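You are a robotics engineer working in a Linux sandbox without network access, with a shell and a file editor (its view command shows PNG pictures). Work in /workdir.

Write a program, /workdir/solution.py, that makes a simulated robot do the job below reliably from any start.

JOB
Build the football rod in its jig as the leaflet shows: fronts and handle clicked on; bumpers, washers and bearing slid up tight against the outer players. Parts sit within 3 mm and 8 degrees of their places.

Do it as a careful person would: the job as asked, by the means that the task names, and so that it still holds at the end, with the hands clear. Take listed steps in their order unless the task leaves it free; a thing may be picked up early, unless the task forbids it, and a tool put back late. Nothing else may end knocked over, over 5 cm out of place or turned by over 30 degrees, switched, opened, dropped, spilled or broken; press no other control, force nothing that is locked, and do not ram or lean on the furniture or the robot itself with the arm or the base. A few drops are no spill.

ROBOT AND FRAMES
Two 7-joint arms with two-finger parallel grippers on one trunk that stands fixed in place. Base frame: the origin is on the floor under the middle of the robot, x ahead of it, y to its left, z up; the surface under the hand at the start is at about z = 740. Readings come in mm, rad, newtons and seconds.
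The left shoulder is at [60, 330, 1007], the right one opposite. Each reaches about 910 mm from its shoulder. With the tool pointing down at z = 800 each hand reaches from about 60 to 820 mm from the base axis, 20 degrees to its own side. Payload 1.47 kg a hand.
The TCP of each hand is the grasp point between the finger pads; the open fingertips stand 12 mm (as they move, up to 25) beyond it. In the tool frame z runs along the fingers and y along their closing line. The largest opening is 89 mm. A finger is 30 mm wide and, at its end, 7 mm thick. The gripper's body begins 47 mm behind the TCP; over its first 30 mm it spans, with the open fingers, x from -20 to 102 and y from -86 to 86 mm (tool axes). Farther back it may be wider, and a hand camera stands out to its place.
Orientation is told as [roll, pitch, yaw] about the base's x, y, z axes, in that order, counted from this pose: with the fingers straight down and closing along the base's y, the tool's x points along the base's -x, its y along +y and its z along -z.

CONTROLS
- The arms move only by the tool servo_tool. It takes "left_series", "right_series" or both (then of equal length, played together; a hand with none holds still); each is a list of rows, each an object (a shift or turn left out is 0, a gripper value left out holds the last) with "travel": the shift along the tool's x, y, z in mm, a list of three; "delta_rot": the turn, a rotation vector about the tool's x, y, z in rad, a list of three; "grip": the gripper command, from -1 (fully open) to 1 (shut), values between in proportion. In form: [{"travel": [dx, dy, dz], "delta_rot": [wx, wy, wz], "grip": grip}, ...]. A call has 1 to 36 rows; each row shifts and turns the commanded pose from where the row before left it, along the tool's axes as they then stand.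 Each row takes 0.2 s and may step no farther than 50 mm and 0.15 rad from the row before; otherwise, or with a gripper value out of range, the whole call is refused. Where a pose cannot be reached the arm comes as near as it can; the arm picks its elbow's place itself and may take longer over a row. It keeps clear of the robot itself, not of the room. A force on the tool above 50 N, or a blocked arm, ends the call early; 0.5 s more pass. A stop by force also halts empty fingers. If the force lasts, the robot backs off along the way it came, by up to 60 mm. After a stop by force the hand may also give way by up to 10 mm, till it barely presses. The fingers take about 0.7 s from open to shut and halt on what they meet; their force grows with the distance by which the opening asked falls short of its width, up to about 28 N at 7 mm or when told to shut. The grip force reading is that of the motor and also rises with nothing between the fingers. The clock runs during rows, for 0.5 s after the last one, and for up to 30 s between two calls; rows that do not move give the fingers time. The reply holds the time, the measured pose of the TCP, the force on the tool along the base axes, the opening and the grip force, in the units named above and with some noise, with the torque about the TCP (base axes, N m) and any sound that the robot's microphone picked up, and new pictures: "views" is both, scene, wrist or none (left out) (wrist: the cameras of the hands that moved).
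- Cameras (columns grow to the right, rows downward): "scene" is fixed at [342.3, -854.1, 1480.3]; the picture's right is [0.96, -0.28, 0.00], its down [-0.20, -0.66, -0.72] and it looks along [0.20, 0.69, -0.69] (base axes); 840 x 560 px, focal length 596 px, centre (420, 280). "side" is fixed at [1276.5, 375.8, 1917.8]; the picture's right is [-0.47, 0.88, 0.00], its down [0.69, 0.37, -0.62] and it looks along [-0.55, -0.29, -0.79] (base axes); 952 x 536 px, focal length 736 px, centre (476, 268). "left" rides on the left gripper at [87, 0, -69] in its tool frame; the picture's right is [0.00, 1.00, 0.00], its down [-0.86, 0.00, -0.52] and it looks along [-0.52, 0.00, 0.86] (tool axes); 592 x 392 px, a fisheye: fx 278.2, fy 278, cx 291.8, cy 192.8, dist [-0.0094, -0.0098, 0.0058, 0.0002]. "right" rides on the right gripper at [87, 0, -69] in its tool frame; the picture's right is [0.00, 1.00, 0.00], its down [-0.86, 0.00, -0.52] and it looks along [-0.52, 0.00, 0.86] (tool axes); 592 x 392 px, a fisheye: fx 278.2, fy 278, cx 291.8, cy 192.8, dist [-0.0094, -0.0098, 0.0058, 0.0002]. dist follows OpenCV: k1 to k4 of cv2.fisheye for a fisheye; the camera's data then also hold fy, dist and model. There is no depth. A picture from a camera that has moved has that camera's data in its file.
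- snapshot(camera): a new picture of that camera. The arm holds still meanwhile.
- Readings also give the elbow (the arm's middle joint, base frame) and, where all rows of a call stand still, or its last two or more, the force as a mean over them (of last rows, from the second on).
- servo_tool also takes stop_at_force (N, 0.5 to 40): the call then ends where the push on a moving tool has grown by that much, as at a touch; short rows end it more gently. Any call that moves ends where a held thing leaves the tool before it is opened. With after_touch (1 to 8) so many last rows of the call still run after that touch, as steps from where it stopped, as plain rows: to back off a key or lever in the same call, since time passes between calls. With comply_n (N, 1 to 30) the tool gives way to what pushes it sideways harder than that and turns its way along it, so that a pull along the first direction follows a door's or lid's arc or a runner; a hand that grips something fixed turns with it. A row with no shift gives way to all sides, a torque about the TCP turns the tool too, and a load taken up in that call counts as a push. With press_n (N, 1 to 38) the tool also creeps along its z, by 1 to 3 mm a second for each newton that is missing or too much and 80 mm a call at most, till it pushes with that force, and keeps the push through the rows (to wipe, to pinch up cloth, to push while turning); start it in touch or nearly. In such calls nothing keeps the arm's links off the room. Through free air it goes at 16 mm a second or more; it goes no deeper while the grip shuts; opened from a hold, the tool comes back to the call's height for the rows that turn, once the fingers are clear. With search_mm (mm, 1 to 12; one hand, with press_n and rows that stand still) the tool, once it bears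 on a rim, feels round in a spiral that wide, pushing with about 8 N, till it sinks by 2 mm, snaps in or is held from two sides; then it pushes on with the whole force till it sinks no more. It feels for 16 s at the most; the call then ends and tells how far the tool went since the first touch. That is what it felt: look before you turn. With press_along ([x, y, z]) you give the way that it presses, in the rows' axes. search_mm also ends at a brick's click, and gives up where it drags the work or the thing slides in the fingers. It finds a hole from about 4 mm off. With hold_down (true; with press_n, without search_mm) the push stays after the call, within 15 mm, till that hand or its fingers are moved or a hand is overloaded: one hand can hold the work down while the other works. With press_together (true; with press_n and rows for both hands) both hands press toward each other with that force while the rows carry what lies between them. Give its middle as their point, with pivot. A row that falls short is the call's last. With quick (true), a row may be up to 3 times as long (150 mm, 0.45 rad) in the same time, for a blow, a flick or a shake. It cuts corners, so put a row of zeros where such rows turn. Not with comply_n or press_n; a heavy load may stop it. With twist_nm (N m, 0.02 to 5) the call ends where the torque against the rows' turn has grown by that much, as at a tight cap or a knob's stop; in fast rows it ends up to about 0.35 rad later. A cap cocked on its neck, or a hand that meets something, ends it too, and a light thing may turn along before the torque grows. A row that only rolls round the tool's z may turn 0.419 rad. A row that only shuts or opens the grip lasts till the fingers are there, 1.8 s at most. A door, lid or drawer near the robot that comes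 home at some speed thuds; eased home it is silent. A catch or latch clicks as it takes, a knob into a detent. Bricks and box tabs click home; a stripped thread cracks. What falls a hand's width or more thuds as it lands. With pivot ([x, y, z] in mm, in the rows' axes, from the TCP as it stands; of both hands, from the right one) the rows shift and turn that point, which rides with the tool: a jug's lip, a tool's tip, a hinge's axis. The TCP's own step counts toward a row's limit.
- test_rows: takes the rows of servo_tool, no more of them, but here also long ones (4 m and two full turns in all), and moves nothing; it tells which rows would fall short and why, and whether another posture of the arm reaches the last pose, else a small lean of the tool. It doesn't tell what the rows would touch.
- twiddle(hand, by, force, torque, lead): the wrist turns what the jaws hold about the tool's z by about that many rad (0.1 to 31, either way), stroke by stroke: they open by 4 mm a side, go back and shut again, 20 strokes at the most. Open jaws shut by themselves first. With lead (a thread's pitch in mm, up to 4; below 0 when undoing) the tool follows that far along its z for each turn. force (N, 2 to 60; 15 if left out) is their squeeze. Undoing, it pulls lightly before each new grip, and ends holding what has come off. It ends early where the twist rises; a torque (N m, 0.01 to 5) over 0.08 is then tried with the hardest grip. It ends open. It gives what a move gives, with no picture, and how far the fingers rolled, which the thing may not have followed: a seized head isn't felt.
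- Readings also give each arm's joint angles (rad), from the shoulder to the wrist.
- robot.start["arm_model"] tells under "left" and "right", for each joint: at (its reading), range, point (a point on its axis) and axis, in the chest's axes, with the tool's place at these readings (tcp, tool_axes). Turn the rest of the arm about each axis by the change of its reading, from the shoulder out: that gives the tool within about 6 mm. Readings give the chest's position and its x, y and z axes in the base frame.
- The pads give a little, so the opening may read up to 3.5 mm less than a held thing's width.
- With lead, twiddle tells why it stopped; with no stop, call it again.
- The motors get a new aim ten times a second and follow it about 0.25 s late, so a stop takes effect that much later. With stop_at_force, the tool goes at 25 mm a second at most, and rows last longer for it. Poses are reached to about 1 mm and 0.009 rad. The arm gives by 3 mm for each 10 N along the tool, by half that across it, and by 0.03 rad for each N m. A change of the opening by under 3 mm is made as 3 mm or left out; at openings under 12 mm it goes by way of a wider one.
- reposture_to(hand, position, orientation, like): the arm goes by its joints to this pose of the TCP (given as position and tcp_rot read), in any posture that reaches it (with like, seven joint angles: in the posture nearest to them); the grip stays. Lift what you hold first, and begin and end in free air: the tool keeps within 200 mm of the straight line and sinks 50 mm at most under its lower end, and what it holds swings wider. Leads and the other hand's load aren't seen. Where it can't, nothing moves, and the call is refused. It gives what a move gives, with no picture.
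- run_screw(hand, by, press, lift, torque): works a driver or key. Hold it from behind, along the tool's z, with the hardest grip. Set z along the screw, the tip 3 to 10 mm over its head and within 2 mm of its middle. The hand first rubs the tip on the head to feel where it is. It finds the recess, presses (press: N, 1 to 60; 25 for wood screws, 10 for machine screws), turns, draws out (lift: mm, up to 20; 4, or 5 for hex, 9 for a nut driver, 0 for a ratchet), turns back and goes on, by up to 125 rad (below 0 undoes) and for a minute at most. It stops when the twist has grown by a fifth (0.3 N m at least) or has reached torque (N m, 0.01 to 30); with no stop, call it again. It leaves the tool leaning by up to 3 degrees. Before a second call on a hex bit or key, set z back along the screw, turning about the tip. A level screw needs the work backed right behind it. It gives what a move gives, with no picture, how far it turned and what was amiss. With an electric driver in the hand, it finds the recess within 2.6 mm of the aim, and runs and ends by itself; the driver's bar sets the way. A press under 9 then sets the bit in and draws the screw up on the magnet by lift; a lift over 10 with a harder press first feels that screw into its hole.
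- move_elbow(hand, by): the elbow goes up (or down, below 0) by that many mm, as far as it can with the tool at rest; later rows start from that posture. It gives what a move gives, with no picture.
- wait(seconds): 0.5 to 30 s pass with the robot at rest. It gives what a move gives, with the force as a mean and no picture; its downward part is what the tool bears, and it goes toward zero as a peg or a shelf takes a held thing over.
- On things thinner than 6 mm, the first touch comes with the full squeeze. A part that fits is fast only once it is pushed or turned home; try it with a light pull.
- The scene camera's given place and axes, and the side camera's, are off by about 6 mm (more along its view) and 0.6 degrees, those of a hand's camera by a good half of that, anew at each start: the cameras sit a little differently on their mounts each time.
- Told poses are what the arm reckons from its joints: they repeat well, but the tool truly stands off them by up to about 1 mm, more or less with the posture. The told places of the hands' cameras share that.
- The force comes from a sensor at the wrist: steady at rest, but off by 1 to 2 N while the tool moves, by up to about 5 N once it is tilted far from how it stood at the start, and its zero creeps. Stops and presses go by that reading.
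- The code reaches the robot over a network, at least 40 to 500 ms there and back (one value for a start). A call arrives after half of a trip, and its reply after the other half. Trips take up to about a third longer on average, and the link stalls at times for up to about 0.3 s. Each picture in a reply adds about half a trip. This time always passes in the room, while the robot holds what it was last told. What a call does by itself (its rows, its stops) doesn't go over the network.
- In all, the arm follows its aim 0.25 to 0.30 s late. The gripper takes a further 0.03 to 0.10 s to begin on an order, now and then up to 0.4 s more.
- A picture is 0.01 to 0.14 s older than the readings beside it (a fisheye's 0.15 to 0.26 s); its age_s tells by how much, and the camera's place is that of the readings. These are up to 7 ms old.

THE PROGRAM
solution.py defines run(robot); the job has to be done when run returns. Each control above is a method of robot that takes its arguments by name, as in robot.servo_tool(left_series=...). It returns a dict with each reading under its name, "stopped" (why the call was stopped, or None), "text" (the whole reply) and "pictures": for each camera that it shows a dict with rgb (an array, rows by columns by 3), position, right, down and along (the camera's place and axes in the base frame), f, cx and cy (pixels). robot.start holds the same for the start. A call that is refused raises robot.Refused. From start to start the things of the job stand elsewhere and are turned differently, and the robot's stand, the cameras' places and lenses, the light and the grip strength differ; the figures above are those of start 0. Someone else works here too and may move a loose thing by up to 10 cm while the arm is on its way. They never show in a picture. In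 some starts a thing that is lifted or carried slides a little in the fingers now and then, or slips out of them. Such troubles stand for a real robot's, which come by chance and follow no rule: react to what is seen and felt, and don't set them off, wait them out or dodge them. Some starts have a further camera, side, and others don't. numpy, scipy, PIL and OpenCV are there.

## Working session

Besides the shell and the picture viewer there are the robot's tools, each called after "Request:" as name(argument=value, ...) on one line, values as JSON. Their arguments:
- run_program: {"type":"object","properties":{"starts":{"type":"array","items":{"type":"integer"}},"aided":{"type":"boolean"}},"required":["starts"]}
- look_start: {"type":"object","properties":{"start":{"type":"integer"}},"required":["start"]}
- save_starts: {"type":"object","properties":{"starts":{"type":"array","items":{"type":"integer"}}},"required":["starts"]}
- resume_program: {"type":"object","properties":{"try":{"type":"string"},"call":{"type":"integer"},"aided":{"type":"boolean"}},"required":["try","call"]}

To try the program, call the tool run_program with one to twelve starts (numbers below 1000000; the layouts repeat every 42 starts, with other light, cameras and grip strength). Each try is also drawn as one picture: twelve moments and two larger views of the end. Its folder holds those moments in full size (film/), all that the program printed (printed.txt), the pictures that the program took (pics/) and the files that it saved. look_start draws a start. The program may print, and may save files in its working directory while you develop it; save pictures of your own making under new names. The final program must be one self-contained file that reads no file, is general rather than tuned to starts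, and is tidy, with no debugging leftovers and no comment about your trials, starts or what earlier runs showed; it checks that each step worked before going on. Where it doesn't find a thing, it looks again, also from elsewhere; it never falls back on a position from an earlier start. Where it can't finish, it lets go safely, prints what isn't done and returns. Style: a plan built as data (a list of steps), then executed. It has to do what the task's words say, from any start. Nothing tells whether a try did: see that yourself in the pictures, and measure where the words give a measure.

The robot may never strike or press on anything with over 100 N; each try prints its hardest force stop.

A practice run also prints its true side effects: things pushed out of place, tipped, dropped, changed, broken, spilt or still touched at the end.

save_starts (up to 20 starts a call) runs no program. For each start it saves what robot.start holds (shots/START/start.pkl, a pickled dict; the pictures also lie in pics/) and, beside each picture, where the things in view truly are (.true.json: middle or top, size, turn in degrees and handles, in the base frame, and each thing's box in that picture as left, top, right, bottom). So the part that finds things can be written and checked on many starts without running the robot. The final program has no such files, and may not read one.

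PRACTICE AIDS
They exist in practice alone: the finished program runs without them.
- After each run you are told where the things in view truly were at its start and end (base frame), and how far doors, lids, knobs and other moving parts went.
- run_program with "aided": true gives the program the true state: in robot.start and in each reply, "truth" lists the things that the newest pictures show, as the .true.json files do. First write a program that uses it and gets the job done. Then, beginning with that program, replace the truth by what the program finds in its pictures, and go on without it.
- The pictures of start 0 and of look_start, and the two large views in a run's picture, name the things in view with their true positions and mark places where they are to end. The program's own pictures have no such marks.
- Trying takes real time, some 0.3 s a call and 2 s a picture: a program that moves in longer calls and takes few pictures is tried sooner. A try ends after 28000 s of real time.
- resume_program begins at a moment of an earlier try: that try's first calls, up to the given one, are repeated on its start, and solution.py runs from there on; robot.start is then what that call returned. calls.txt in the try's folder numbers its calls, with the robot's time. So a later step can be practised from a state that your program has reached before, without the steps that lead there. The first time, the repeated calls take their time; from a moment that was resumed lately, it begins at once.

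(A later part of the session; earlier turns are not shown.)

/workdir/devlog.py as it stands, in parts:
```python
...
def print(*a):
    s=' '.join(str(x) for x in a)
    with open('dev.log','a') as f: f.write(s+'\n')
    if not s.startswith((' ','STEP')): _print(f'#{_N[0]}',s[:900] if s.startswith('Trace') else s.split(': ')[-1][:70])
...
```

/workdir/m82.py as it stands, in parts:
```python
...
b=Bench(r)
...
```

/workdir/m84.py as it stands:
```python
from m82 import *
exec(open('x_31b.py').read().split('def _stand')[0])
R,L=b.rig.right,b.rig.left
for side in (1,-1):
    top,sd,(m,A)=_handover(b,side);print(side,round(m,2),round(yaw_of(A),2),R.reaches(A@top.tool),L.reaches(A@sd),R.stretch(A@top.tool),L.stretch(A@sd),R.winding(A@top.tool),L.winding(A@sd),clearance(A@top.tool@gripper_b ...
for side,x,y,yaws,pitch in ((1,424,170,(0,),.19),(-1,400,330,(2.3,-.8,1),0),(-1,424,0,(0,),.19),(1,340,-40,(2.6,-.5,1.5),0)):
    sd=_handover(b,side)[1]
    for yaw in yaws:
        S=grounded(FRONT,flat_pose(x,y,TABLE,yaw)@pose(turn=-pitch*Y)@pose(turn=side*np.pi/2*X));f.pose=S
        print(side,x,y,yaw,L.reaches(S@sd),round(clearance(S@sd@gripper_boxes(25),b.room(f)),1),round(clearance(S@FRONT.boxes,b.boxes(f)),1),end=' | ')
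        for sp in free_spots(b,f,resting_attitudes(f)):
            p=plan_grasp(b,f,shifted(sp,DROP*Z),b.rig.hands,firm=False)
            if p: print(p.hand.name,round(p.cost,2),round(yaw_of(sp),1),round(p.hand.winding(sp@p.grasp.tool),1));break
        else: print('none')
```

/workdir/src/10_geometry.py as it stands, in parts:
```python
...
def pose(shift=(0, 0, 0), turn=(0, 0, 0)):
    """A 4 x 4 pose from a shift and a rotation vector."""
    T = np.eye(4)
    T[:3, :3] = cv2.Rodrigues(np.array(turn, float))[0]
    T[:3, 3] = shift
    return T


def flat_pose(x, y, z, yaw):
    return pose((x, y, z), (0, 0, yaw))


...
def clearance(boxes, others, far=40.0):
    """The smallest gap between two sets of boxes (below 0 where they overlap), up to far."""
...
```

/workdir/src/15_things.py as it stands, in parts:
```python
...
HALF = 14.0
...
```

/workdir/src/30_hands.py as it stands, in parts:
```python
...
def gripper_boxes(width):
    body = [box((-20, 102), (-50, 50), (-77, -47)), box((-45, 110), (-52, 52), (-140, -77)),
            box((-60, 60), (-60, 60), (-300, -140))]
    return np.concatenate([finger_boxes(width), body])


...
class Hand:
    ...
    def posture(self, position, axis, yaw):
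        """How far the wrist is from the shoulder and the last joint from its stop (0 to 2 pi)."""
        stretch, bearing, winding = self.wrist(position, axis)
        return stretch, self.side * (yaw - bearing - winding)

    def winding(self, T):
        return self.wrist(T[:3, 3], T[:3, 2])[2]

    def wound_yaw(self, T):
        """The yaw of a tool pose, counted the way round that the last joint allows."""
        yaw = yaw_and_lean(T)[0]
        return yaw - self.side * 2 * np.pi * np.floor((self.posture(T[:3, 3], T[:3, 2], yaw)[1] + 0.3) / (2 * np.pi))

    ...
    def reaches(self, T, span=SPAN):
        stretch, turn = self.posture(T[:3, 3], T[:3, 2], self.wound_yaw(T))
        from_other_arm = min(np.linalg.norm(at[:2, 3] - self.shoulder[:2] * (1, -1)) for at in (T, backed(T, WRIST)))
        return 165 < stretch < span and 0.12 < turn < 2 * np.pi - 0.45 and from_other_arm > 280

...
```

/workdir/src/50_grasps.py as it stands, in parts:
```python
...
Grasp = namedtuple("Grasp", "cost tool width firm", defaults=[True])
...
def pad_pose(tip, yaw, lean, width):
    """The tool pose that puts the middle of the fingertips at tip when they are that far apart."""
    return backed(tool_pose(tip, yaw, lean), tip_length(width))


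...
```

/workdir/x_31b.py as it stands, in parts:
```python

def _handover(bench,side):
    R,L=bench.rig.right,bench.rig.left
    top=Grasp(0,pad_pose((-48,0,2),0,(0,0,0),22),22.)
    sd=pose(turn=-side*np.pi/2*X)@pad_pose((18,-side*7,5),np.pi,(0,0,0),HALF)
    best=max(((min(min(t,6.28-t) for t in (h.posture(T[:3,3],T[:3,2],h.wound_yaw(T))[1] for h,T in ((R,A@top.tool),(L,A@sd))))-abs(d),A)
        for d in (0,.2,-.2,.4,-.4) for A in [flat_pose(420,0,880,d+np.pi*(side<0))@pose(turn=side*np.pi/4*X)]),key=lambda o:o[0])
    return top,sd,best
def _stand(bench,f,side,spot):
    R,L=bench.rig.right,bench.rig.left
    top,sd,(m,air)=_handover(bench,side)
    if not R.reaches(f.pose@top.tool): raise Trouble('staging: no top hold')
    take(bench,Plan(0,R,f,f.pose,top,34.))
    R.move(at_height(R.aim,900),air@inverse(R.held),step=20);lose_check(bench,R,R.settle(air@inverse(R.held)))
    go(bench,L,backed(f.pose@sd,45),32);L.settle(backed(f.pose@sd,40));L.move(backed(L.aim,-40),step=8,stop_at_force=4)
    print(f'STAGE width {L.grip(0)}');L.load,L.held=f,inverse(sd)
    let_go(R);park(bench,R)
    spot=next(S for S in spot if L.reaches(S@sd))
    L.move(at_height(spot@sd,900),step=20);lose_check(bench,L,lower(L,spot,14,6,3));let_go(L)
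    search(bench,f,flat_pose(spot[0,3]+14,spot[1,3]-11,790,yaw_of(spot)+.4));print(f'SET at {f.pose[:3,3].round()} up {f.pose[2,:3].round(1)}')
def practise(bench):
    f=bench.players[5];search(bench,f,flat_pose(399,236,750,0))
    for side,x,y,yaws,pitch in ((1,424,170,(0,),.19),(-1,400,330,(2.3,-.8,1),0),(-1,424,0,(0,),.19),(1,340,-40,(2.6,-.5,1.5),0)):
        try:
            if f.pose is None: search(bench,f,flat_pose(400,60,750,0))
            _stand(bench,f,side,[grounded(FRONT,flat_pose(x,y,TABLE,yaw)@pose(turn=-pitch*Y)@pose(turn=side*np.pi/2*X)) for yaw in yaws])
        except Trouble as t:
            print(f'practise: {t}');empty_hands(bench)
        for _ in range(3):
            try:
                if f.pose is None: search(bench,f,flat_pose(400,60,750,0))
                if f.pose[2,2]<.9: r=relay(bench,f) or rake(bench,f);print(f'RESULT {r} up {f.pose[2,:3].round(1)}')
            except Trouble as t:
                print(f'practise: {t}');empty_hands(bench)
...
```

```bash
cd /workdir && sed -n 95,175p src/30_hands.py && cat m82.py && sed -n 20,60p src/50_grasps.py && sed -n 300,402p src/50_grasps.py
```

```text
    def wrist(self, position, axis):
        """The wrist's distance from the shoulder (up to 648 mm), its bearing, and how far the tool's lean winds it."""
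        out = position - WRIST * axis - self.shoulder
        along = out @ axis
        stretch = np.hypot(along, np.sqrt(np.maximum(np.sum(out ** 2, -1) - along ** 2, 0)) - 76)
        x, y, z = np.moveaxis(out, -1, 0)
        bend = np.arccos(np.minimum((FOREARM ** 2 - UPPER_ARM ** 2 + stretch ** 2) / (2 * FOREARM * stretch), 1))
        bearing, pitch = np.arctan2(y, x), np.arctan2(z, np.hypot(x, y)) - bend
        forearm = np.stack([np.cos(pitch) * np.cos(bearing), np.cos(pitch) * np.sin(bearing), np.sin(pitch)], -1)
        forearm = forearm @ pose(turn=lean_of(axis))[:3, :3]
        return stretch, bearing, wrap(np.arctan2(forearm[..., 1], forearm[..., 0]) - bearing)

    def posture(self, position, axis, yaw):
        """How far the wrist is from the shoulder and the last joint from its stop (0 to 2 pi)."""
        stretch, bearing, winding = self.wrist(position, axis)
        return stretch, self.side * (yaw - bearing - winding)

    def winding(self, T):
        return self.wrist(T[:3, 3], T[:3, 2])[2]

    def wound_yaw(self, T):
        """The yaw of a tool pose, counted the way round that the last joint allows."""
        yaw = yaw_and_lean(T)[0]
        return yaw - self.side * 2 * np.pi * np.floor((self.posture(T[:3, 3], T[:3, 2], yaw)[1] + 0.3) / (2 * np.pi))

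    def stretch(self, T):
        return self.wrist(T[:3, 3], T[:3, 2])[0]

    def reaches(self, T, span=SPAN):
        stretch, turn = self.posture(T[:3, 3], T[:3, 2], self.wound_yaw(T))
        from_other_arm = min(np.linalg.norm(at[:2, 3] - self.shoulder[:2] * (1, -1)) for at in (T, backed(T, WRIST)))
        return 165 < stretch < span and 0.12 < turn < 2 * np.pi - 0.45 and from_other_arm > 280

    def drawn_in(self, T):
        """The tool pose, moved level toward the shoulder if it is out of reach."""
        return shifted(T, 1.2 * max(self.stretch(T) - SPAN - 4, 0) * unit((self.shoulder - T[:3, 3]) * (1, 1, 0)))

    def boxes(self, width):
        """The gripper at an opening, with its load, in the tool's frame."""
        gripper = gripper_boxes(round(width))
        return np.concatenate([gripper, self.held @ self.load.kind.boxes]) if self.load else gripper

    def line(self, start, yaw, goal, step, count=None):
        """Poses from start to goal, turning the way that the wrist allows, and the yaw at the end."""
        lean, (end_yaw, end_lean) = yaw_and_lean(start)[1], yaw_and_lean(goal)
        turn = wrap(end_yaw - yaw)
        if abs(turn) > 0.35:
            turn = self.wound_yaw(goal) - yaw
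        swing = np.hypot(turn, np.linalg.norm(end_lean - lean)) + 0.4 * min(abs(turn), np.linalg.norm(end_lean - lean))
        count = count or int(max(distance(start, goal) / step, swing / 0.13)) + 1
        shift, tilt = goal[:3, 3] - start[:3, 3], end_lean - lean
        poses = [tool_pose(start[:3, 3] + shift * s, yaw + turn * s, lean + tilt * s)
                 for s in np.arange(1, count + 1) / count]
        return poses, yaw + turn

    def move(self, *goals, step=45.0, width=None, **options):
        return self.rig.move({self: goals}, step, width, **options)

    def settle(self, goal, tolerance=0.5):
        return self.rig.settle({self: goal}, tolerance)

    def swing(self, goal):
        """Goes by the joints to a pose high in the air with the fingers down, and ends with the elbow up."""
        robot, out, yaw = self.rig.robot, goal[:3, 3] - self.shoulder, self.wound_yaw(goal)
        like = [-self.side * np.arctan2(out[1], out[0]), 0, 0, 2, 0, 1.2, self.posture(goal[:3, 3], -Z, yaw)[1] - np.pi]
        with suppress(robot.Refused):
            self.rig.reading.update(robot.reposture_to(
                hand=self.name, position=goal[:3, 3].tolist(), orientation=[0, 0, float(wrap(yaw))],
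                like=[float(angle) for angle in like]))
            self.aim, self.yaw = self.tool, self.wound_yaw(self.tool)

    def ease_arm(self):
        """Helps an arm that has fallen short of its goal: the elbow goes up, and a folded arm also out."""
        with suppress(self.rig.robot.Refused):
            self.rig.reading.update(self.rig.robot.move_elbow(hand=self.name, by=150))
        if self.stretch(self.tool) < FOLDED:
            self.move(shifted(self.aim, 70 * Z + 55 * unit((self.tool[:3, 3] - self.shoulder) * (1, 1, 0))), step=20)

    def grip(self, width):
        self.rig.grip([self], width)
        return self.width
"""offline: rebuilds the bench of 041.31 from its pictures, then tries the search on the fallen front"""
from dv2 import *
import time
D='/workdir/runs/041_start31/pics/'
class _R: pass
r=_R();r.start=pickle.load(open('/workdir/shots/0/start.pkl','rb'));r.start['pictures']={k:load(D+f'000_{k}.png') for k in('left','right')}
b=Bench(r)
def V(n,w=88.8):
    f=glob.glob(D+f'{n:03d}_*.png')[0];h=b.rig.left if 'left' in f else b.rig.right
    v=View(load(f),h.balance,h.mount);v.tool=v.told@inverse(CAM);v.blockers=list(v.tool@finger_boxes(w));return v
q=[8,10,13,16,24,26,29,32]
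import dv2;dv2.look_at=lambda *a,**k:V(q.pop(0))
b.jig.pose=flat_pose(532,85,TABLE,0);measure_jig(b);print(b.jig.pose[:3,3],[h.mount[:3,3] for h in b.rig.hands])
b.rack.pose=flat_pose(642,16,TABLE,np.radians(-2))
for t,(_,s) in zip(b.fittings,RACK_SEATS): t.pose=b.rack.pose@s
b.rest.pose=b.leaflet.pose=flat_pose(741,46,TABLE,np.radians(-1))
b.rod.pose,b.rod.loose=b.jig.pose@ROD_IN_JIG,False
for t,y in zip(b.players[:3],NESTS): t.pose,t.loose=b.jig.pose@pose((0,y,BED)),False
b.players[3].pose,b.players[3].loose=b.jig.pose@pose((0,NESTS[2],BED+HALF)),False
b.players[4].pose=flat_pose(605,397,TABLE,np.radians(-162+90))
f=b.players[5]
if __name__=='__main__':
  print([t.pose[:3,3].round().tolist() for t in b.fittings])
  for n in (231,237,240):
    t0=time.time();print(n,[(T[:3,3].round().tolist(),T[2,:3].round(1).tolist()) for T in candidates(b,f,V(n,60),(440,170))[:3]],round(time.time()-t0))
  vs=[V(233,60),V(235,60)]
  t0=time.time();T=identify(b,f,vs,flat_pose(435,170,790,0));print(T.round(2),apply(T,(0,0,7)),time.time()-t0)
  fit=b.fit(f,vs,T,FREE,(3,2));print(fit.agreement,fit.all_round);tile([draw(v,fit,1.5) for v in vs],2)
  f.pose=T
  print(plan_grasp(b,f,b.jig.pose@pose((0,0,BED+HALF)),b.rig.hands))
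  for sp in free_spots(b,f,resting_attitudes(f)):
    p=plan_grasp(b,f,shifted(sp,DROP*Z),b.rig.hands,firm=False);print(sp[:3,3].round(),round(yaw_of(sp),1),p and (p.hand.name,round(p.cost,2),p.opening,[round(p.hand.winding(T@p.grasp.tool),1) for T in (p.stance,sp)],round(p.hand.stretch(sp@p.grasp.tool))))
  things=[*b.parts,b.jig,b.rack,b.rest,b.leaflet]
  pickle.dump(dict(states={10:(191,dict(things=[(t.pose.tolist(),t.loose) for t in things],hands=[(h.mount.tolist(),h.balance.tolist(),h.aim.tolist(),0.) for h in b.rig.hands]))}),open('/workdir/tmp/st31.pkl','wb'))
              (26.0, corners(range(-27, -10), [0], range(4, 11))),
              (23.6, corners(range(45, 52), [0], range(2, 6) if kind is FRONT else range(9, 13))),
              (22.0, corners(range(-58, -48), [0], range(3, 12)))]
    for at, yaw, lean, high in product(range(-64, 56, 2), (np.pi, 0), (0, -0.25, 0.25, -0.5, 0.5, -1.1, 1.1), (2, 5)):
        tip = (at, 0, high + 15 * abs(np.sin(lean)))
        for width, flank in flanks:
            x, _, z = apply(inverse(tool_pose(tip, yaw, lean * Y)), flank).T
            if np.any((np.abs(x) < 18) & (z < 2)):
                touch = flank[(np.abs(x) < 14.5) & (z < 0)]
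                if len(touch) >= 25:
                    cost = 0.02 * abs(touch[:, 0].mean() - 2) + 15 / len(touch)
                    cost += 2 * abs(lean) + 0.4 * (yaw == 0) + 0.2 * (high - 2)
                    yield Grasp(cost, pad_pose(tip, yaw, lean * Y, width), width)
                break


def side_grasps():
    """Holds on the faces of a half that lies on its side, at the upper flank of its chest."""
    for side, at, yaw, lean in product((1, -1), (12, 0, 22), (np.pi, 0), (0, -0.25, 0.25, -0.5, 0.5)):
        tool = pad_pose((at, -side * HALF / 2, 5 + 15 * abs(np.sin(lean))), yaw, lean * Y, HALF)
        yield Grasp(0.02 * abs(at - 12) + 2 * abs(lean), pose(turn=-side * np.pi / 2 * X) @ tool, HALF, firm=False)


@lru_cache(None)
def player_grasps(kind):
    """Upside down, a half has the shape of the other kind."""
    other = FRONT if kind is BACK else BACK
    upside_down = [grasp._replace(tool=UPSIDE_DOWN @ grasp.tool) for grasp in top_grasps(other)]
    return [*top_grasps(kind), *upside_down, *side_grasps()]


@lru_cache(None)
def ring_grasps(kind):
    """Holds across a round part with the camera toward its leading end (+y), the wrist leaning back from that end.

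    A ring that is hemmed in can also be lifted by its end faces, and a flat washer be stood up by a corner of the pads
    with the camera trailing."""
    width, grasps = 2.0 * kind.radius, []
    best_deep = {BUMPER: 7, WASHER: 5, BEARING: 8, HANDLE: 9}[kind]
    best_ahead = {BUMPER: 6, WASHER: 3, BEARING: 0, HANDLE: 0}[kind]
    aheads = (0, -12, 12, -26, 26) if kind is HANDLE else {best_ahead, 0, -6, -9, -12, 10}

def fetch(bench, things, goal, hands):
    """Takes the handiest of the things in a hold that suits the goal, and returns the hand.

    Where there is no such hold, a thing is first brought to a better place."""
    for _ in range(4):
        if all(thing.pose is None for thing in things):
            search(bench, things[0], goal)
        known = [thing for thing in things if thing.pose is not None]
        known = [thing for thing in known
                 if clearance(thing.pose @ thing.kind.boxes, goal @ thing.kind.boxes) < 5] or known
        plans = [plan for plan in (plan_grasp(bench, thing, goal, hands) for thing in known) if plan]
        if plans:
            plan = min(plans, key=lambda plan: plan.cost)
            take(bench, plan)
            return plan.hand
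        if not any(relay(bench, thing) for thing in known) and not any(rake(bench, thing) for thing in known):
            break
    for thing in known:
        search(bench, thing, thing.pose)
    raise Trouble(f"no {things[0].kind.name} can be taken hold of")


def resting_attitudes(thing):
    """How a part may be set down: level the right way up, else aslant so that it tips that way, else level as it is."""
    steepness = thing.pose[2, 1]
    if thing.kind not in (BACK, FRONT):
        return [pose(turn=-slope * X) for slope in ((0,) if abs(steepness) < 0.8 else (0, np.pi / 2, 1.15))]
    if abs(steepness) > 0.6:
        return [pose(turn=np.sign(steepness) * 0.8 * X)]
    on_end = [pose(turn=slope * Y) for slope in (-1.05, -1.2, 1.05)]
    return [np.eye(4)] if thing.pose[2, 2] > 0 else [*on_end, UPSIDE_DOWN]


def relay(bench, thing):
    """Moves a thing to the free table in front of the jig. False if no hand can take it."""
    for spot in free_spots(bench, thing, resting_attitudes(thing)):
        plan = plan_grasp(bench, thing, shifted(spot, DROP * Z), bench.rig.hands, firm=False)
        if plan and (distance(spot, thing.pose) > 20 or angle_between(spot, thing.pose) > 0.3):
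            take(bench, plan)
            set_down(bench, plan.hand, spot)
            search(bench, thing, spot)
            return True
    return False


def poses_behind(thing, angle, home):
    """Tool poses with the shut fingers just over the table behind a thing, the wrist leaning toward home."""
    body, fingers = thing.pose @ thing.kind.boxes, gripper_boxes(0)
    for lean, side in product((0, 0.15, 0.3, 0.6), (1, -1)):
        T = pad_pose(box_corners(body).mean(0), angle + side * np.pi / 2, lean * np.cross(Z, heading(home)), 0)
        T = shifted(T, (TABLE + 2.2 - box_corners(T @ fingers)[:, 2].min()) * Z)
        while clearance(T @ fingers, body, 7) < 7:
            T = shifted(T, -4 * heading(angle))
        yield T


def poses_in_hole(thing, angle):
    """Tool poses with a corner of the shut fingertips in the hole of a flat washer, the wrist leaning ahead."""
    for lean, aside in product((0.7, 0.85, 1.0, 1.15, 0.45), (0, 0.6, -0.6)):
        T = tool_pose(thing.pose[:3, 3], angle + aside, lean * np.cross(Z, heading(angle + aside)))
        yield T @ pose((15, 0, -tip_length(0)))


def remoteness(bench, hand, thing):
    """For each cell, how far a thing has to go from there, round the others, to lie in front of the hand's shoulder."""
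    in_the_way = height_map(bench.boxes(thing)) > TABLE + 5
    return cheapest_ways(1 + 10.0 * in_the_way.ravel(), pose(hand.shoulder + 300 * X))[0]


def rake_strokes(bench, hand, thing):
    """Strokes of the shut fingers that bring a thing toward the open, the best first: its start and its shift."""
    room, body, fingers = bench.room(thing), thing.pose @ thing.kind.boxes, gripper_boxes(0)
    home = np.arctan2(*(hand.shoulder - thing.pose[:3, 3])[1::-1])
    way_left, options = remoteness(bench, hand, thing), []
    for angle, tweak in product(yaw_of(bench.rack.pose) + np.arange(16) * np.pi / 8, (0, -0.07, 0.07)):
        shifts = np.outer((10, 35, 60, 85), heading(angle + tweak))
        overlap = -min(clearance(pose(shift + Z) @ body, room, 0) for shift in shifts)
        if overlap <= 6:
            options.append((way_left[cell_under(shifted(thing.pose, shifts[-1]))] + 2 * overlap, angle + tweak, shifts))
    for _, angle, shifts in sorted(options, key=lambda option: option[0]):
        for start in poses_in_hole(thing, angle) if lies_flat(thing) else poses_behind(thing, angle, home):
            way = [backed(shifted(start, 4 * Z), HOVER), start, *(shifted(start, shift) for shift in shifts)]
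            if all(hand.reaches(T) and clearance(T @ fingers, room, 3) > 1 for T in way):
                yield start, shifts[-1]


def rake(bench, thing):
    """Pushes or draws a thing that is out of reach or hemmed in over the table. False if there is no way."""
    hand = min(bench.rig.hands, key=lambda hand: np.linalg.norm(thing.pose[:3, 3] - hand.shoulder))
    for start, shift in rake_strokes(bench, hand, thing):
        travel(bench, hand, backed(shifted(start, 4 * Z), HOVER), 0.1)
        if not hand.move(shifted(start, 4 * Z), step=8, stop_at_force=4):
            if lies_flat(thing):
                touch_down(hand, start)
                hand.move(shifted(hand.aim, shift), step=6, press_n=4, press_along=(-start[2, :3]).tolist())
            else:
                hand.move(start, shifted(start, shift), step=8, stop_at_force=8)
        clear = shifted(hand.aim, 8 * Z - 0.1 * shift * (not lies_flat(thing)))
        hand.move(clear, backed(clear, HOVER), step=20)
        search(bench, thing, shifted(thing.pose, 0.85 * shift))
        return True
    return False
```

```bash
cd /workdir && cat > m85.py <<'EOF'
from m82 import *
from itertools import product
R,L=b.rig.right,b.rig.left
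for side in (1,-1):
  out=[]
  for ty,sy,yaw,x,y,roll in product((0,np.pi),(0,np.pi),np.arange(16)*np.pi/8,(420,480),(0,-50,50),(np.pi/4,)):
    top=pad_pose((-48,0,2),ty,(0,0,0),22)
    sd=pose(turn=-side*np.pi/2*X)@pad_pose((18,-side*7,5),sy,(0,0,0),HALF)
    A=flat_pose(x,y,880,yaw)@pose(turn=side*roll*X)
    TR,TL=A@top,A@sd
    if R.reaches(TR) and L.reaches(TL):
      c=clearance(TR@gripper_boxes(31),TL@gripper_boxes(32))
      m=min(min(t,5.83-t) for t in (h.posture(T[:3,3],T[:3,2],h.wound_yaw(T))[1] for h,T in ((R,TR),(L,TL))))
      sep=(TL[:3,3]-250*TL[:3,2])[1]-(TR[:3,3]-250*TR[:3,2])[1]
      out.append((round(sep),round(m,2),round(c,1),round(ty,1),round(sy,1),round(yaw,2),x,y,round(R.winding(TR),1),round(L.winding(TL),1)))
  print(side,len(out))
  for o in sorted([o for o in out if o[2]>2],reverse=True)[:14]: print('  ',[float(v) for v in o])
EOF
python m85.py 2>&1 | tail -32
```

```text
[531.30475673  85.67167689 740.4994177 ] [array([3.07459401, 2.8175883 , 1.54685325]), array([ 0.94267236, -0.89396001, -1.52195977])]
1 172
   [389.0, 2.74, 15.4, 3.1, 3.1, 0.0, 480.0, 0.0, -0.8, 0.6]
   [389.0, 2.73, 15.4, 3.1, 3.1, 0.0, 480.0, 50.0, -0.8, 0.6]
   [389.0, 2.73, 15.4, 3.1, 3.1, 0.0, 420.0, 0.0, -0.8, 0.7]
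   [389.0, 2.7, 15.4, 3.1, 3.1, 0.0, 420.0, 50.0, -0.9, 0.7]
   [389.0, 2.67, 15.4, 3.1, 3.1, 0.0, 480.0, -50.0, -0.7, 0.7]
   [389.0, 2.66, 15.4, 3.1, 3.1, 0.0, 420.0, -50.0, -0.8, 0.8]
   [389.0, 0.03, 27.1, 0.0, 3.1, 0.0, 420.0, -50.0, -0.8, 0.8]
   [389.0, 0.02, 27.1, 0.0, 3.1, 0.0, 480.0, -50.0, -0.7, 0.7]
   [385.0, 2.65, 15.4, 3.1, 3.1, 0.39, 480.0, 50.0, -0.5, 0.9]
   [385.0, 2.62, 15.4, 3.1, 3.1, 0.39, 420.0, 50.0, -0.6, 1.0]
   [385.0, 2.58, 15.4, 3.1, 3.1, 0.39, 480.0, 0.0, -0.5, 0.9]
   [385.0, 2.55, 15.4, 3.1, 3.1, 0.39, 420.0, 0.0, -0.5, 1.0]
   [385.0, 2.51, 15.4, 3.1, 3.1, 0.39, 480.0, -50.0, -0.4, 1.0]
   [385.0, 2.48, 15.4, 3.1, 3.1, 0.39, 420.0, -50.0, -0.5, 1.1]
-1 168
   [389.0, 2.78, 16.6, 0.0, 0.0, 3.14, 480.0, 0.0, -0.6, 0.7]
   [389.0, 2.76, 16.6, 0.0, 0.0, 3.14, 420.0, 0.0, -0.7, 0.8]
   [389.0, 2.74, 16.6, 0.0, 0.0, 3.14, 480.0, -50.0, -0.6, 0.7]
   [389.0, 2.71, 16.6, 0.0, 0.0, 3.14, 480.0, 50.0, -0.6, 0.7]
   [389.0, 2.69, 16.6, 0.0, 0.0, 3.14, 420.0, 50.0, -0.7, 0.7]
   [389.0, 2.69, 16.6, 0.0, 0.0, 3.14, 420.0, -50.0, -0.7, 0.8]
   [389.0, 0.0, 27.1, 0.0, 3.1, 3.14, 420.0, 50.0, -0.7, 0.7]
   [389.0, -0.0, 15.4, 3.1, 0.0, 3.14, 420.0, -50.0, -0.7, 0.8]
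   [385.0, 2.7, 16.6, 0.0, 0.0, 2.75, 480.0, -50.0, -0.9, 0.4]
   [385.0, 2.67, 16.6, 0.0, 0.0, 2.75, 420.0, -50.0, -1.0, 0.5]
   [385.0, 2.63, 16.6, 0.0, 0.0, 2.75, 480.0, 0.0, -0.9, 0.4]
   [385.0, 2.6, 16.6, 0.0, 0.0, 2.75, 420.0, 0.0, -1.0, 0.5]
   [385.0, 2.56, 16.6, 0.0, 0.0, 2.75, 480.0, 50.0, -0.9, 0.4]
   [385.0, 2.53, 16.6, 0.0, 0.0, 2.75, 420.0, 50.0, -1.0, 0.5]
```

```bash
cd /workdir && python - <<'EOF'
s=open('x_31b.py').read()
a=s.index('def _handover');b=s.index('def _stand')
s=s[:a]+'''def _handover(bench,side):
    yaw=np.pi*(side>0)
    top=Grasp(0,pad_pose((-48,0,2),yaw,(0,0,0),22),22.)
    sd=pose(turn=-side*np.pi/2*X)@pad_pose((18,-side*7,5),yaw,(0,0,0),HALF)
    return top,sd,(0,flat_pose(420,0,880,np.pi*(side<0))@pose(turn=side*np.pi/4*X))
'''+s[b:]
s=s.replace("(1,424,170,(0,),.19),(-1,400,330,(2.3,-.8,1),0),(-1,424,0,(0,),.19),(1,340,-40,(2.6,-.5,1.5),0)","(1,424,170,(0,),.19),(-1,400,300,(2.3,-.8,1),0),(-1,424,0,(3.14,0),.19),(1,340,-40,(2.6,-.5,1.5),0)")
open('x_31b.py','w').write(s)
t=open('m84.py').read().replace("(1,424,170,(0,),.19),(-1,400,330,(2.3,-.8,1),0),(-1,424,0,(0,),.19),(1,340,-40,(2.6,-.5,1.5),0)","(1,424,170,(0,),.19),(-1,400,300,(2.3,-.8,1),0),(-1,424,0,(3.14,0),.19),(1,340,-40,(2.6,-.5,1.5),0)")
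open('m84.py','w').write(t)
EOF
python m84.py 2>&1 | tail -12; cat mkdev.py; sed -n 150,300p src/50_grasps.py
```

```text
[531.30475673  85.67167689 740.4994177 ] [array([3.07459401, 2.8175883 , 1.54685325]), array([ 0.94267236, -0.89396001, -1.52195977])]
1 0 0.0 True True 272.00903346529986 334.1768611165571 -0.8248979817218722 0.7264790802345384 15.410897546701747
-1 0 3.14 True True 359.9842723621943 301.32109254077693 -0.7037109721377397 0.7702919893554725 16.563624334645134
1 424 170 0 True 19.6 -2.5 | right 0.6 1.6 1.1
-1 400 300 2.3 True 22.1 13.2 | left 0.13 1.6 0.1
-1 400 300 -0.8 True 11.2 1.4 | left 0.14 1.6 0.1
-1 400 300 1 True 22.1 39.6 | left 0.13 1.6 0.1
-1 424 0 3.14 True 21.6 -13.0 | right 0.22 1.6 -0.1
-1 424 0 0 True 19.6 -2.5 | left 0.19 1.6 0.1
1 340 -40 2.6 True 22.1 40.0 | right 0.51 1.6 1.1
1 340 -40 -0.5 True 22.1 40.0 | right 0.51 1.6 1.1
1 340 -40 1.5 True 22.1 40.0 | right 0.52 1.6 1.1
"""mkdev.py [stop=N] [resume=run:step] [extra=file]: builds a logging solution.py"""
import sys,glob,pickle
s=''.join(open(f).read() for f in sorted(glob.glob('/workdir/src/[0-9]*.py')))+open('/workdir/devlog.py').read()
for a in sys.argv[1:]:
    k,v=a.split('=')
    if k=='stop': s+=f'_STOP={v}\n'
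    if k=='extra': s+=open(v).read()
    if k=='resume':
        r,i=v.split(':');d=glob.glob('/workdir/runs/'+r.replace('.','_start') if '.' in r else f'/workdir/runs/{r}_*')[0];st=pickle.load(open(glob.glob(d+'/**/dev.pkl',recursive=True)[0],'rb'))['states'][int(i)]
        s+=f'_RESUME=({int(i)-(int(r[:3])<=37)},{st!r})\n';print('resume',d,'call',st[0])
open('/workdir/solution.py','w').write(s);compile(s,'s','exec')
    hand.settle(shifted(goal, 4 * Z))
    hand.move(shifted(hand.aim, -8 * Z), step=1, stop_at_force=2)


def take(bench, plan):
    """Grips a thing as planned, after a last look at it from just above."""
    hand, thing, grasp, before = plan.hand, plan.thing, plan.grasp, plan.thing.pose
    bench.tried.append((hand, plan.stance @ grasp.tool))
    travel(bench, hand, backed(plan.stance @ grasp.tool, HOVER), plan.opening)
    if not bench.refit(thing, hand.look()):
        search(bench, thing, before)
    if distance(before, thing.pose) > 5 or angle_between(before, thing.pose) > 0.12:
        raise Trouble(f"the {thing.kind.name} is not where it was")
    stance = thing.pose @ inverse(before) @ plan.stance
    pick, thin = stance @ grasp.tool, lies_flat(thing)
    if clearance(pick @ gripper_boxes(round(hand.width)), bench.room(thing), 1) < -0.5:
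        bench.tried.pop()
        raise Trouble(f"the fingers have no room beside the {thing.kind.name}")
    if thin:
        hand.move(shifted(pick, 8 * Z), step=8, stop_at_force=5)
        touch_down(hand, pick)
    else:
        hand.settle(backed(pick, HOVER - 5), 0.7)
        hand.move(backed(hand.aim, 5 - HOVER), step=8, stop_at_force=5)
    if (pick[:3, 3] - hand.tool[:3, 3]) @ (-Z if thin else pick[:3, 2]) > 2:
        hand.move(backed(hand.aim, HOVER))
        look_round(bench, pick[:3, 3])
        raise Trouble(f"the fingers met something beside the {thing.kind.name}")
    width = hand.grip(grasp.width - 3 if thing.kind is BUMPER else 0)
    if hand.shut or not grasp.width - 5 < width < grasp.width + 2.5:
        let_go(hand)
        search(bench, thing, stance)
        raise Trouble(f"the fingers shut on {width:.0f} mm, not on the {thing.kind.name}")
    hand.load, hand.held = thing, inverse(hand.tool) @ stance
    hand.held[1, 3] = inverse(grasp.tool)[1, 3]  # the fingers bring it midway between them


def let_go(hand, rise=HOVER):
    hand.load = None
    hand.grip(min(max(hand.width, 16) + 9, OPEN))
    hand.move(backed(hand.aim, rise), step=20)


def lose_check(bench, hand, stopped):
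    """Raises if the load has left the fingers, after looking for where it went."""
    thing = hand.load
    if "left the tool" in (stopped or "") or hand.lost_load:
        hand.load = None
        search(bench, thing, thing.pose)
        raise Trouble(f"the {thing.kind.name} slipped out of the fingers")


def way_out(bench, hand):
    """Tool poses that bring the load from under whatever is over it, to where it can be lifted."""
    room, body = bench.room(hand.load), hand.boxes(hand.width)
    start = shifted(hand.aim, 4 * Z)

    def clear(T, offsets, margin):
        return all(clearance(shifted(T, offset) @ body, room, margin + 1) > margin for offset in offsets)

    upward = np.outer((14, 24, 34, 50), Z)
    if clear(start, upward, -1):
        return []
    for length, angle in product(range(20, 200, 15), np.arange(16) * np.pi / 8):
        end, way = shifted(start, length * heading(angle)), np.outer(range(10, length, 10), heading(angle))
        if hand.reaches(end) and clear(end, upward, 8) and clear(start, way, 1):
            return [start, end]
    return []


def carry(bench, hand, goal):
    """Carries the load low over the things to the goal pose. Where it catches, it has slid in the fingers."""
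    for _ in range(3):
        path, free = way_out(bench, hand), hand.force
        path += low_route(bench, hand, path[-1] if path else hand.aim, goal @ inverse(hand.held))
        stopped = hand.move(*path, step=16)
        lose_check(bench, hand, stopped)
        arrived = distance(hand.tool, path[-1]) < 8 and np.linalg.norm(hand.force - free) < 8
        if arrived and stopped in (None, "out of reach"):
            return
        if stopped == "out of reach":
            hand.ease_arm()
        else:
            lose_check(bench, hand, hand.move(shifted(hand.tool, 6 * unit(hand.force - free) + 15 * Z), step=8))
            look_at_load(bench, hand)
    raise Trouble(f"the {hand.load.kind.name} could not be carried on ({stopped})")


def look_at_load(bench, hand):
    """Takes a picture and finds in it how the load sits in the fingers, where it may have slid or turned."""
    view, thing, tool = hand.look(), hand.load, hand.tool
    pads, others = backed(tool, -18), bench.boxes(thing)
    squeeze = hand.width / (2 * BUMPER.radius) if thing.kind is BUMPER else 1
    solids, in_pads = composite([(thing.kind, np.diag([squeeze, 1, 1, 1]))]), inverse(pads) @ tool @ hand.held

    def credit(fit):
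        """The fingers cannot hold a washer whose middle is beyond their tips."""
        beyond = (inverse(tool) @ fit.pose)[2, 3] - tip_length(hand.width)
        return fit.agreement - (thing.kind is WASHER and beyond > 1.5)

    def moved(xs, zs, turns, sigma):
        radii = (12, 8, 5, 3, 2)[len(turns) == 1:]
        return max((fit_pose([view], solids, pads @ pose((x, 0, z), turn * Y) @ in_pads, sigma, radii, others, pads)
                    for x, z, turn in product(xs, zs, turns)), key=credit)

    best = moved([0], [0], [0], (1.5, 1, 0.25, 0.003, 0.008, 0.01))
    slid = moved((-4, 0, 4), (-4, 0, 4), [0], (2.5, 1, 2.5, 0.003, 0.008, 0.01))
    turned = moved((-7, 0, 7), (-6, 0, 6), (-0.3, 0, 0.3), (4, 1, 4, 0.01, 0.12, 0.02))
    if max(slid.agreement, turned.agreement) < 0.72:
        far = moved((-16, -8, 0, 8, 16), (-24, -18, -12, 0, 10), (-0.7, 0, 0.7), (4, 1, 4, 0.01, 0.2, 0.02))
        turned = max(turned, far, key=credit)
    sight, doubt = unit(thing.pose[:3, 3] - view.eye), 0.075 if best.agreement > 0.55 else 0.025
    for fit, margin in ((slid, 0.08), (turned, 0.05 if angle_between(turned.pose, best.pose) > 0.07 else 0.25)):
        shift = (fit.pose - thing.pose)[:3, 3]
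        deeper = abs(shift @ sight) - np.linalg.norm(np.cross(shift, sight))  # a shadow can feign such a shift
        if credit(fit) - doubt * max(deeper, 0) > max(best.agreement + margin, 0.55):
            best = fit
    lose_check(bench, hand, "left the tool" if best.agreement < 0.4 and hand.grip_force < 1.5 else None)
    if best.agreement < 0.25:
        raise Trouble(f"it is not clear how the {thing.kind.name} is held")
    thing.pose, hand.held = best.pose, inverse(tool) @ best.pose
    return view


def lower(hand, goal, above, beyond, force):
    """Lowers the load from that far above the goal till it is that far beyond or meets that force."""
    hand.settle(shifted(goal @ inverse(hand.held), above * Z), 0.7)
    return hand.move(shifted(hand.aim, -(above + beyond) * Z), step=2.5, stop_at_force=force)


def wriggle(hand, radius, way):
    """Takes the load once round a small circle while pressing it lightly that way."""
    start = hand.aim = hand.tool
    circle = [shifted(start, apply(pose(turn=angle * way), radius * X)) for angle in np.arange(10) * np.pi / 4]
    return hand.move(start, start, *circle, start, press_n=4, press_along=(way @ start[:3, :3]).tolist())


def set_down(bench, hand, goal):
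    carry(bench, hand, shifted(goal, (DROP + 10) * Z))
    lose_check(bench, hand, lower(hand, goal, DROP + 4, 6, 3))
    let_go(hand)


def put_aside(bench, hand):
    """Sets the load down on the free table, if there is a spot that suits its hold."""
    for spot in free_spots(bench, hand.load, resting_attitudes(hand.load)):
        T = spot @ inverse(hand.held)
        if hand.reaches(T) and clearance(T @ gripper_boxes(round(hand.width + 9)), bench.room(hand.load), 1) > -DROP:
            return set_down(bench, hand, spot)
```

```bash
cd /workdir && sed -i 's/(-1,424,0,(3.14,0),.19)/(-1,424,0,(0,),.19)/' x_31b.py && python mkdev.py resume=041.31:10 extra=x_31b.py stop=13
```

```text
resume /workdir/runs/041_start31 call 191
```

Request:
resume_program(try="041_start31", call=183)

```text
start 31: the program ran to its end; ended at 738 s after 100 calls; force stops 0; side effects: none; picture: runs/044_start31/film.png
truly, at the start (base frame, mm): player back middle [360.0, -177.0, 747.0], turned -52.0 degrees; player back middle [648.0, -278.0, 747.0], turned -22.0 degrees; player back middle [464.0, -335.0, 747.0], turned 68.0 degrees; football rod middle [742.0, 46.0, 772.0], turned 179.0 degrees; rod washer middle [648.0, 206.0, 764.0], turned 178.0 degrees; rod bumper middle [647.0, 156.0, 763.0], turned 178.0 degrees; rod bumper middle [645.0, 91.0, 763.0], turned 178.0 degrees; rod washer middle [644.0, 41.0, 764.0], turned 178.0 degrees; rod bearing middle [642.0, -14.0, 767.0], turned 178.0 degrees; player front middle [399.0, 236.0, 747.0], turned 172.0 degrees; player front middle [605.0, 397.0, 747.0], turned -162.0 degrees; player front middle [490.0, 554.0, 747.0], turned -95.0 degrees; rod handle middle [639.0, -129.0, 764.0], turned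 178.0 degrees; fittings rack middle [642.0, 16.0, 749.0], turned -92.0 degrees; rod rest middle [741.0, 46.0, 756.0], turned -91.0 degrees
truly, at the end (base frame, mm): player back middle [532.0, 270.0, 789.0], turned -90.0 degrees; player back middle [532.0, -100.0, 789.0], turned -90.0 degrees; player back middle [532.0, 85.0, 789.0], turned -90.0 degrees; football rod middle [546.0, -25.0, 796.0], turned 180.0 degrees; rod washer middle [648.0, 206.0, 764.0], turned 178.0 degrees; rod bumper middle [647.0, 156.0, 763.0], turned 178.0 degrees; rod bumper middle [645.0, 91.0, 763.0], turned 178.0 degrees; rod washer middle [644.0, 41.0, 764.0], turned 178.0 degrees; rod bearing middle [642.0, -14.0, 767.0], turned 178.0 degrees; player front middle [532.0, -100.0, 803.0], turned -90.0 degrees; player front middle [532.0, 270.0, 803.0], turned -91.0 degrees; player front middle [532.0, 85.0, 803.0], turned -90.0 degrees; rod handle middle [639.0, -129.0, 764.0], turned 178.0 degrees
#209 no top hold
#209 no top hold
#209 no top hold
#209 no top hold
#222 the front slipped out of the fingers
#283 slide the left bumper on; slide the right bumper on; slide the left wa
```

```bash
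cd /workdir && cat lg.sh && cut -c1-190 runs/044_start31/printed.txt | head -70
```

```text
#!/bin/bash
# lg.sh run[.start] fromRegex toRegex [q|j]: part of the log; q leaves the moves out, j shows joints
case $1 in *.*) d=/workdir/runs/${1/./_start};; *) d=$(ls -d /workdir/runs/${1}* | head -1);; esac
f=$(find $d -name dev.log)
if [ "$4" = q ]; then sed -n "/$2/,/$3/p" $f | grep -v -e "^    #[^'\"]*$" -e "^  look #" -e "in drift" -e "FORCE'\]$" | sed -e 's/ j=\[[^]]*\]//' | cut -c1-${W:-200}
elif [ "$4" = j ]; then sed -n "/$2/,/$3/p" $f | grep -e "^    #" -e "^[^ ]" | sed -e 's/lean=\[ *-\?0\.0\?1\? *-\?0\.0\?1\? *\] //' -e 's/ w=.* j=/ j=/' | cut -c1-${W:-200}
else sed -n "/$2/,/$3/p" $f | sed -e 's/lean=\[ *-\?0\.0\?1\? *-\?0\.0\?1\? *\] //' -e 's/ j=\[[^]]*\]//' | cut -c1-${W:-200}; fi
#209 no top hold
#209 no top hold
#209 no top hold
#209 no top hold
#222 the front slipped out of the fingers
#283 slide the left bumper on; slide the right bumper on; slide the left wa
```

```bash
cd /workdir && W=170 ./lg.sh 044.31 "STEP" "zzz" q | head -70; head -30 runs/044_start31/calls.txt | cut -c1-120; sed -n 180,215p runs/044_start31/calls.txt | cut -c1-120
```

```text
STEP 10 practise after call 183 t=461 cpu=1
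  candidates: []
  fit rack in examine a=0.00/5 d=[-0.  0.  0.] [ 0. -0.  0.] at [630.   16.4 740. ] 
  fit rest in examine a=0.00/7 d=[0. 0. 0.] [0. 0. 0.] at [729.   46.2 740. ] 
  examine: False (22s)
  candidates: []
  candidates: []
  candidates: [] (3s)
  candidates: []
  candidates: [[486.0, 555.0, 741.0], [485.0, 554.0, 755.0]] (1s)
  fit rack in examine a=0.00/0 d=[0. 0. 0.] [0. 0. 0.] at [630.   16.4 740. ] 
  fit rest in examine a=0.00/0 d=[0. 0. 0.] [0. 0. 0.] at [729.   46.2 740. ] 
  examine: front at [489.6 553.9 740.1] x[ 1.   -0.08  0.  ] y[ 0.08  1.   -0.  ]  (10s)
practise: staging: no top hold
practise: staging: no top hold
practise: staging: no top hold
practise: staging: no top hold
STEP 11 click the middle front on after call 209 t=541 cpu=38
  plan_grasp: left front [605. 397.] cost 0.49 tool [-12.   0.  27.] [ 0. -0.  0.] yaw 3.1 open 48.0
  plan_grasp: left front [490. 554.] cost 0.46 tool [-12.   0.  27.] [ 0. -0.  0.] yaw 3.1 open 48.0
  fit front in refit a=0.85/326 d=[-0.3 -0.  -0.1] [ 0.  -0.  -0.1] at [489.3 553.9 740. ] 
  fit front in refit a=0.85/327 d=[-0.3 -0.  -0.1] [ 0.  -0.  -0.1] at [489.3 553.9 740. ] 
    #216 574s l n=22  p=[439.9 156.6 822.7] yaw=-3.14 lean=[ 0.01 -0.  ] w=0.0 g=22.7 F=[-0.6 0.6 -0.4] ['stopped in row 10 (left hand): the held thing left the tool']
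  candidates: [[437.0, 166.0, 745.0], [437.0, 166.0, 756.0]] (4s)
  fit rack in examine a=0.30/64 d=[-0.2  0.  -0. ] [-0.  -0.   0.1] at [647.8  15.8 740. ] 
  fit rest in examine a=0.18/57 d=[-0.3  0.  -0. ] [-0.   0.   0.1] at [728.7  46.2 740. ] 
  examine: front at [437.9 166.3 748.3] x[0.98 0.17 0.14] y[-0.17  0.99 -0.  ]  (22s)
click the middle front on: the front slipped out of the fingers
  plan_grasp: left front [605. 397.] cost 0.49 tool [-12.   0.  27.] [ 0. -0.  0.] yaw 3.1 open 48.0
  plan_grasp: left front [438. 166.] cost 0.40 tool [-12.   0.  27.] [ 0. -0.  0.] yaw 3.1 open 48.0
  fit front in refit a=0.82/328 d=[-0.3 -0.1  0.1] [-0.   0.  -0.1] at [437.6 166.2 748.3] 
  fit front in refit a=0.82/328 d=[-0.3 -0.1  0.1] [-0.   0.  -0.1] at [437.6 166.2 748.3] 
  look_at_load: in tool [12.5 -0.1 26.4] front at [531.9  85.5 818. ] x[1. 0. 0.] y[-0.  1.  0.]  (5s)
  lower: high 1.0
  fit front in check_half a=0.86/356 d=[ 0.6 -0.3  1.2] [-0.  -1.5  0.2] at [532.   85.  797.2] 
    #247 661s l n=2  p=[542.3 85.2 833.3] yaw=-3.14 lean=[ 0. -0.] w=0.0 g=22.0 F=[-3.1 2.1 32.4] ['heard: snap']
STEP 12 click the left front on after call 253 t=672 cpu=70
  plan_grasp: left front [605. 397.] cost 0.49 tool [-12.   0.  27.] [ 0. -0.  0.] yaw 3.1 open 48.0
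  fit front in refit a=0.90/328 d=[-0.9 -0.6 -0. ] [-0.  -0.   0.5] at [604.1 396.4 740. ] 
  fit front in refit a=0.90/327 d=[-0.9 -0.6 -0. ] [-0.  -0.   0.5] at [604.1 396.4 740. ] 
  look_at_load: in tool [12.7 -0.1 26.6] front at [530.4 270.9 817.4] x[ 1.   -0.    0.01] y[ 0.  1. -0.]  (6s)
  lower: high 0.9
  fit front in check_half a=0.93/356 d=[ 1.  -0.1  1.1] [ 0.1 -1.3 -0.2] at [532.2 269.9 797.1] 
    #276 725s l n=2  p=[541.6 271.0 833.4] yaw=3.14 lean=[-0.  0.] w=0.0 g=21.4 F=[-4.7 0.8 18.4] ['heard: snap']
STEP 13 slide the left bumper on after call 280 t=732 cpu=76
Not done: slide the left bumper on; slide the right bumper on; slide the left washer on; slide the right washer on; slide the bearing on; click the handle on; see that th
1 0.6 s snapshot
2 8.4 s reposture_to
3 9.7 s servo_tool
4 11.7 s reposture_to
5 13.5 s servo_tool
6 14.2 s snapshot
7 18.0 s servo_tool
8 18.7 s snapshot
9 22.9 s servo_tool
10 23.7 s snapshot
11 26.1 s servo_tool
12 26.9 s snapshot
13 30.1 s servo_tool
14 34.0 s reposture_to
15 35.3 s servo_tool
16 37.5 s reposture_to
17 39.4 s servo_tool
18 40.1 s snapshot
19 43.8 s servo_tool
20 44.6 s snapshot
21 48.8 s servo_tool
22 49.6 s snapshot
23 52.2 s servo_tool
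24 52.9 s snapshot
25 56.0 s servo_tool
26 60.7 s reposture_to
27 62.4 s servo_tool
28 63.1 s snapshot
29 76.8 s reposture_to
30 78.4 s servo_tool
180 455.5 s servo_tool
181 458.3 s reposture_to
182 460.3 s servo_tool
183 461.1 s snapshot
184 463.2 s servo_tool
185 465.5 s reposture_to
186 467.0 s servo_tool
187 467.8 s snapshot
188 469.7 s servo_tool
189 470.5 s snapshot
190 474.8 s servo_tool
191 475.6 s snapshot
192 501.4 s servo_tool
193 502.1 s snapshot
194 503.9 s servo_tool
195 504.7 s snapshot
196 507.0 s servo_tool
197 507.7 s snapshot
198 512.8 s servo_tool
199 514.9 s reposture_to
200 516.3 s servo_tool
201 517.1 s snapshot
202 518.8 s servo_tool
203 525.4 s reposture_to
204 527.1 s servo_tool
205 527.9 s snapshot
206 535.5 s servo_tool
207 536.3 s snapshot
208 540.8 s servo_tool
209 541.6 s snapshot
210 556.5 s servo_tool
211 557.2 s snapshot
212 558.9 s servo_tool
213 561.6 s servo_tool
214 563.0 s servo_tool
215 571.6 s servo_tool
```

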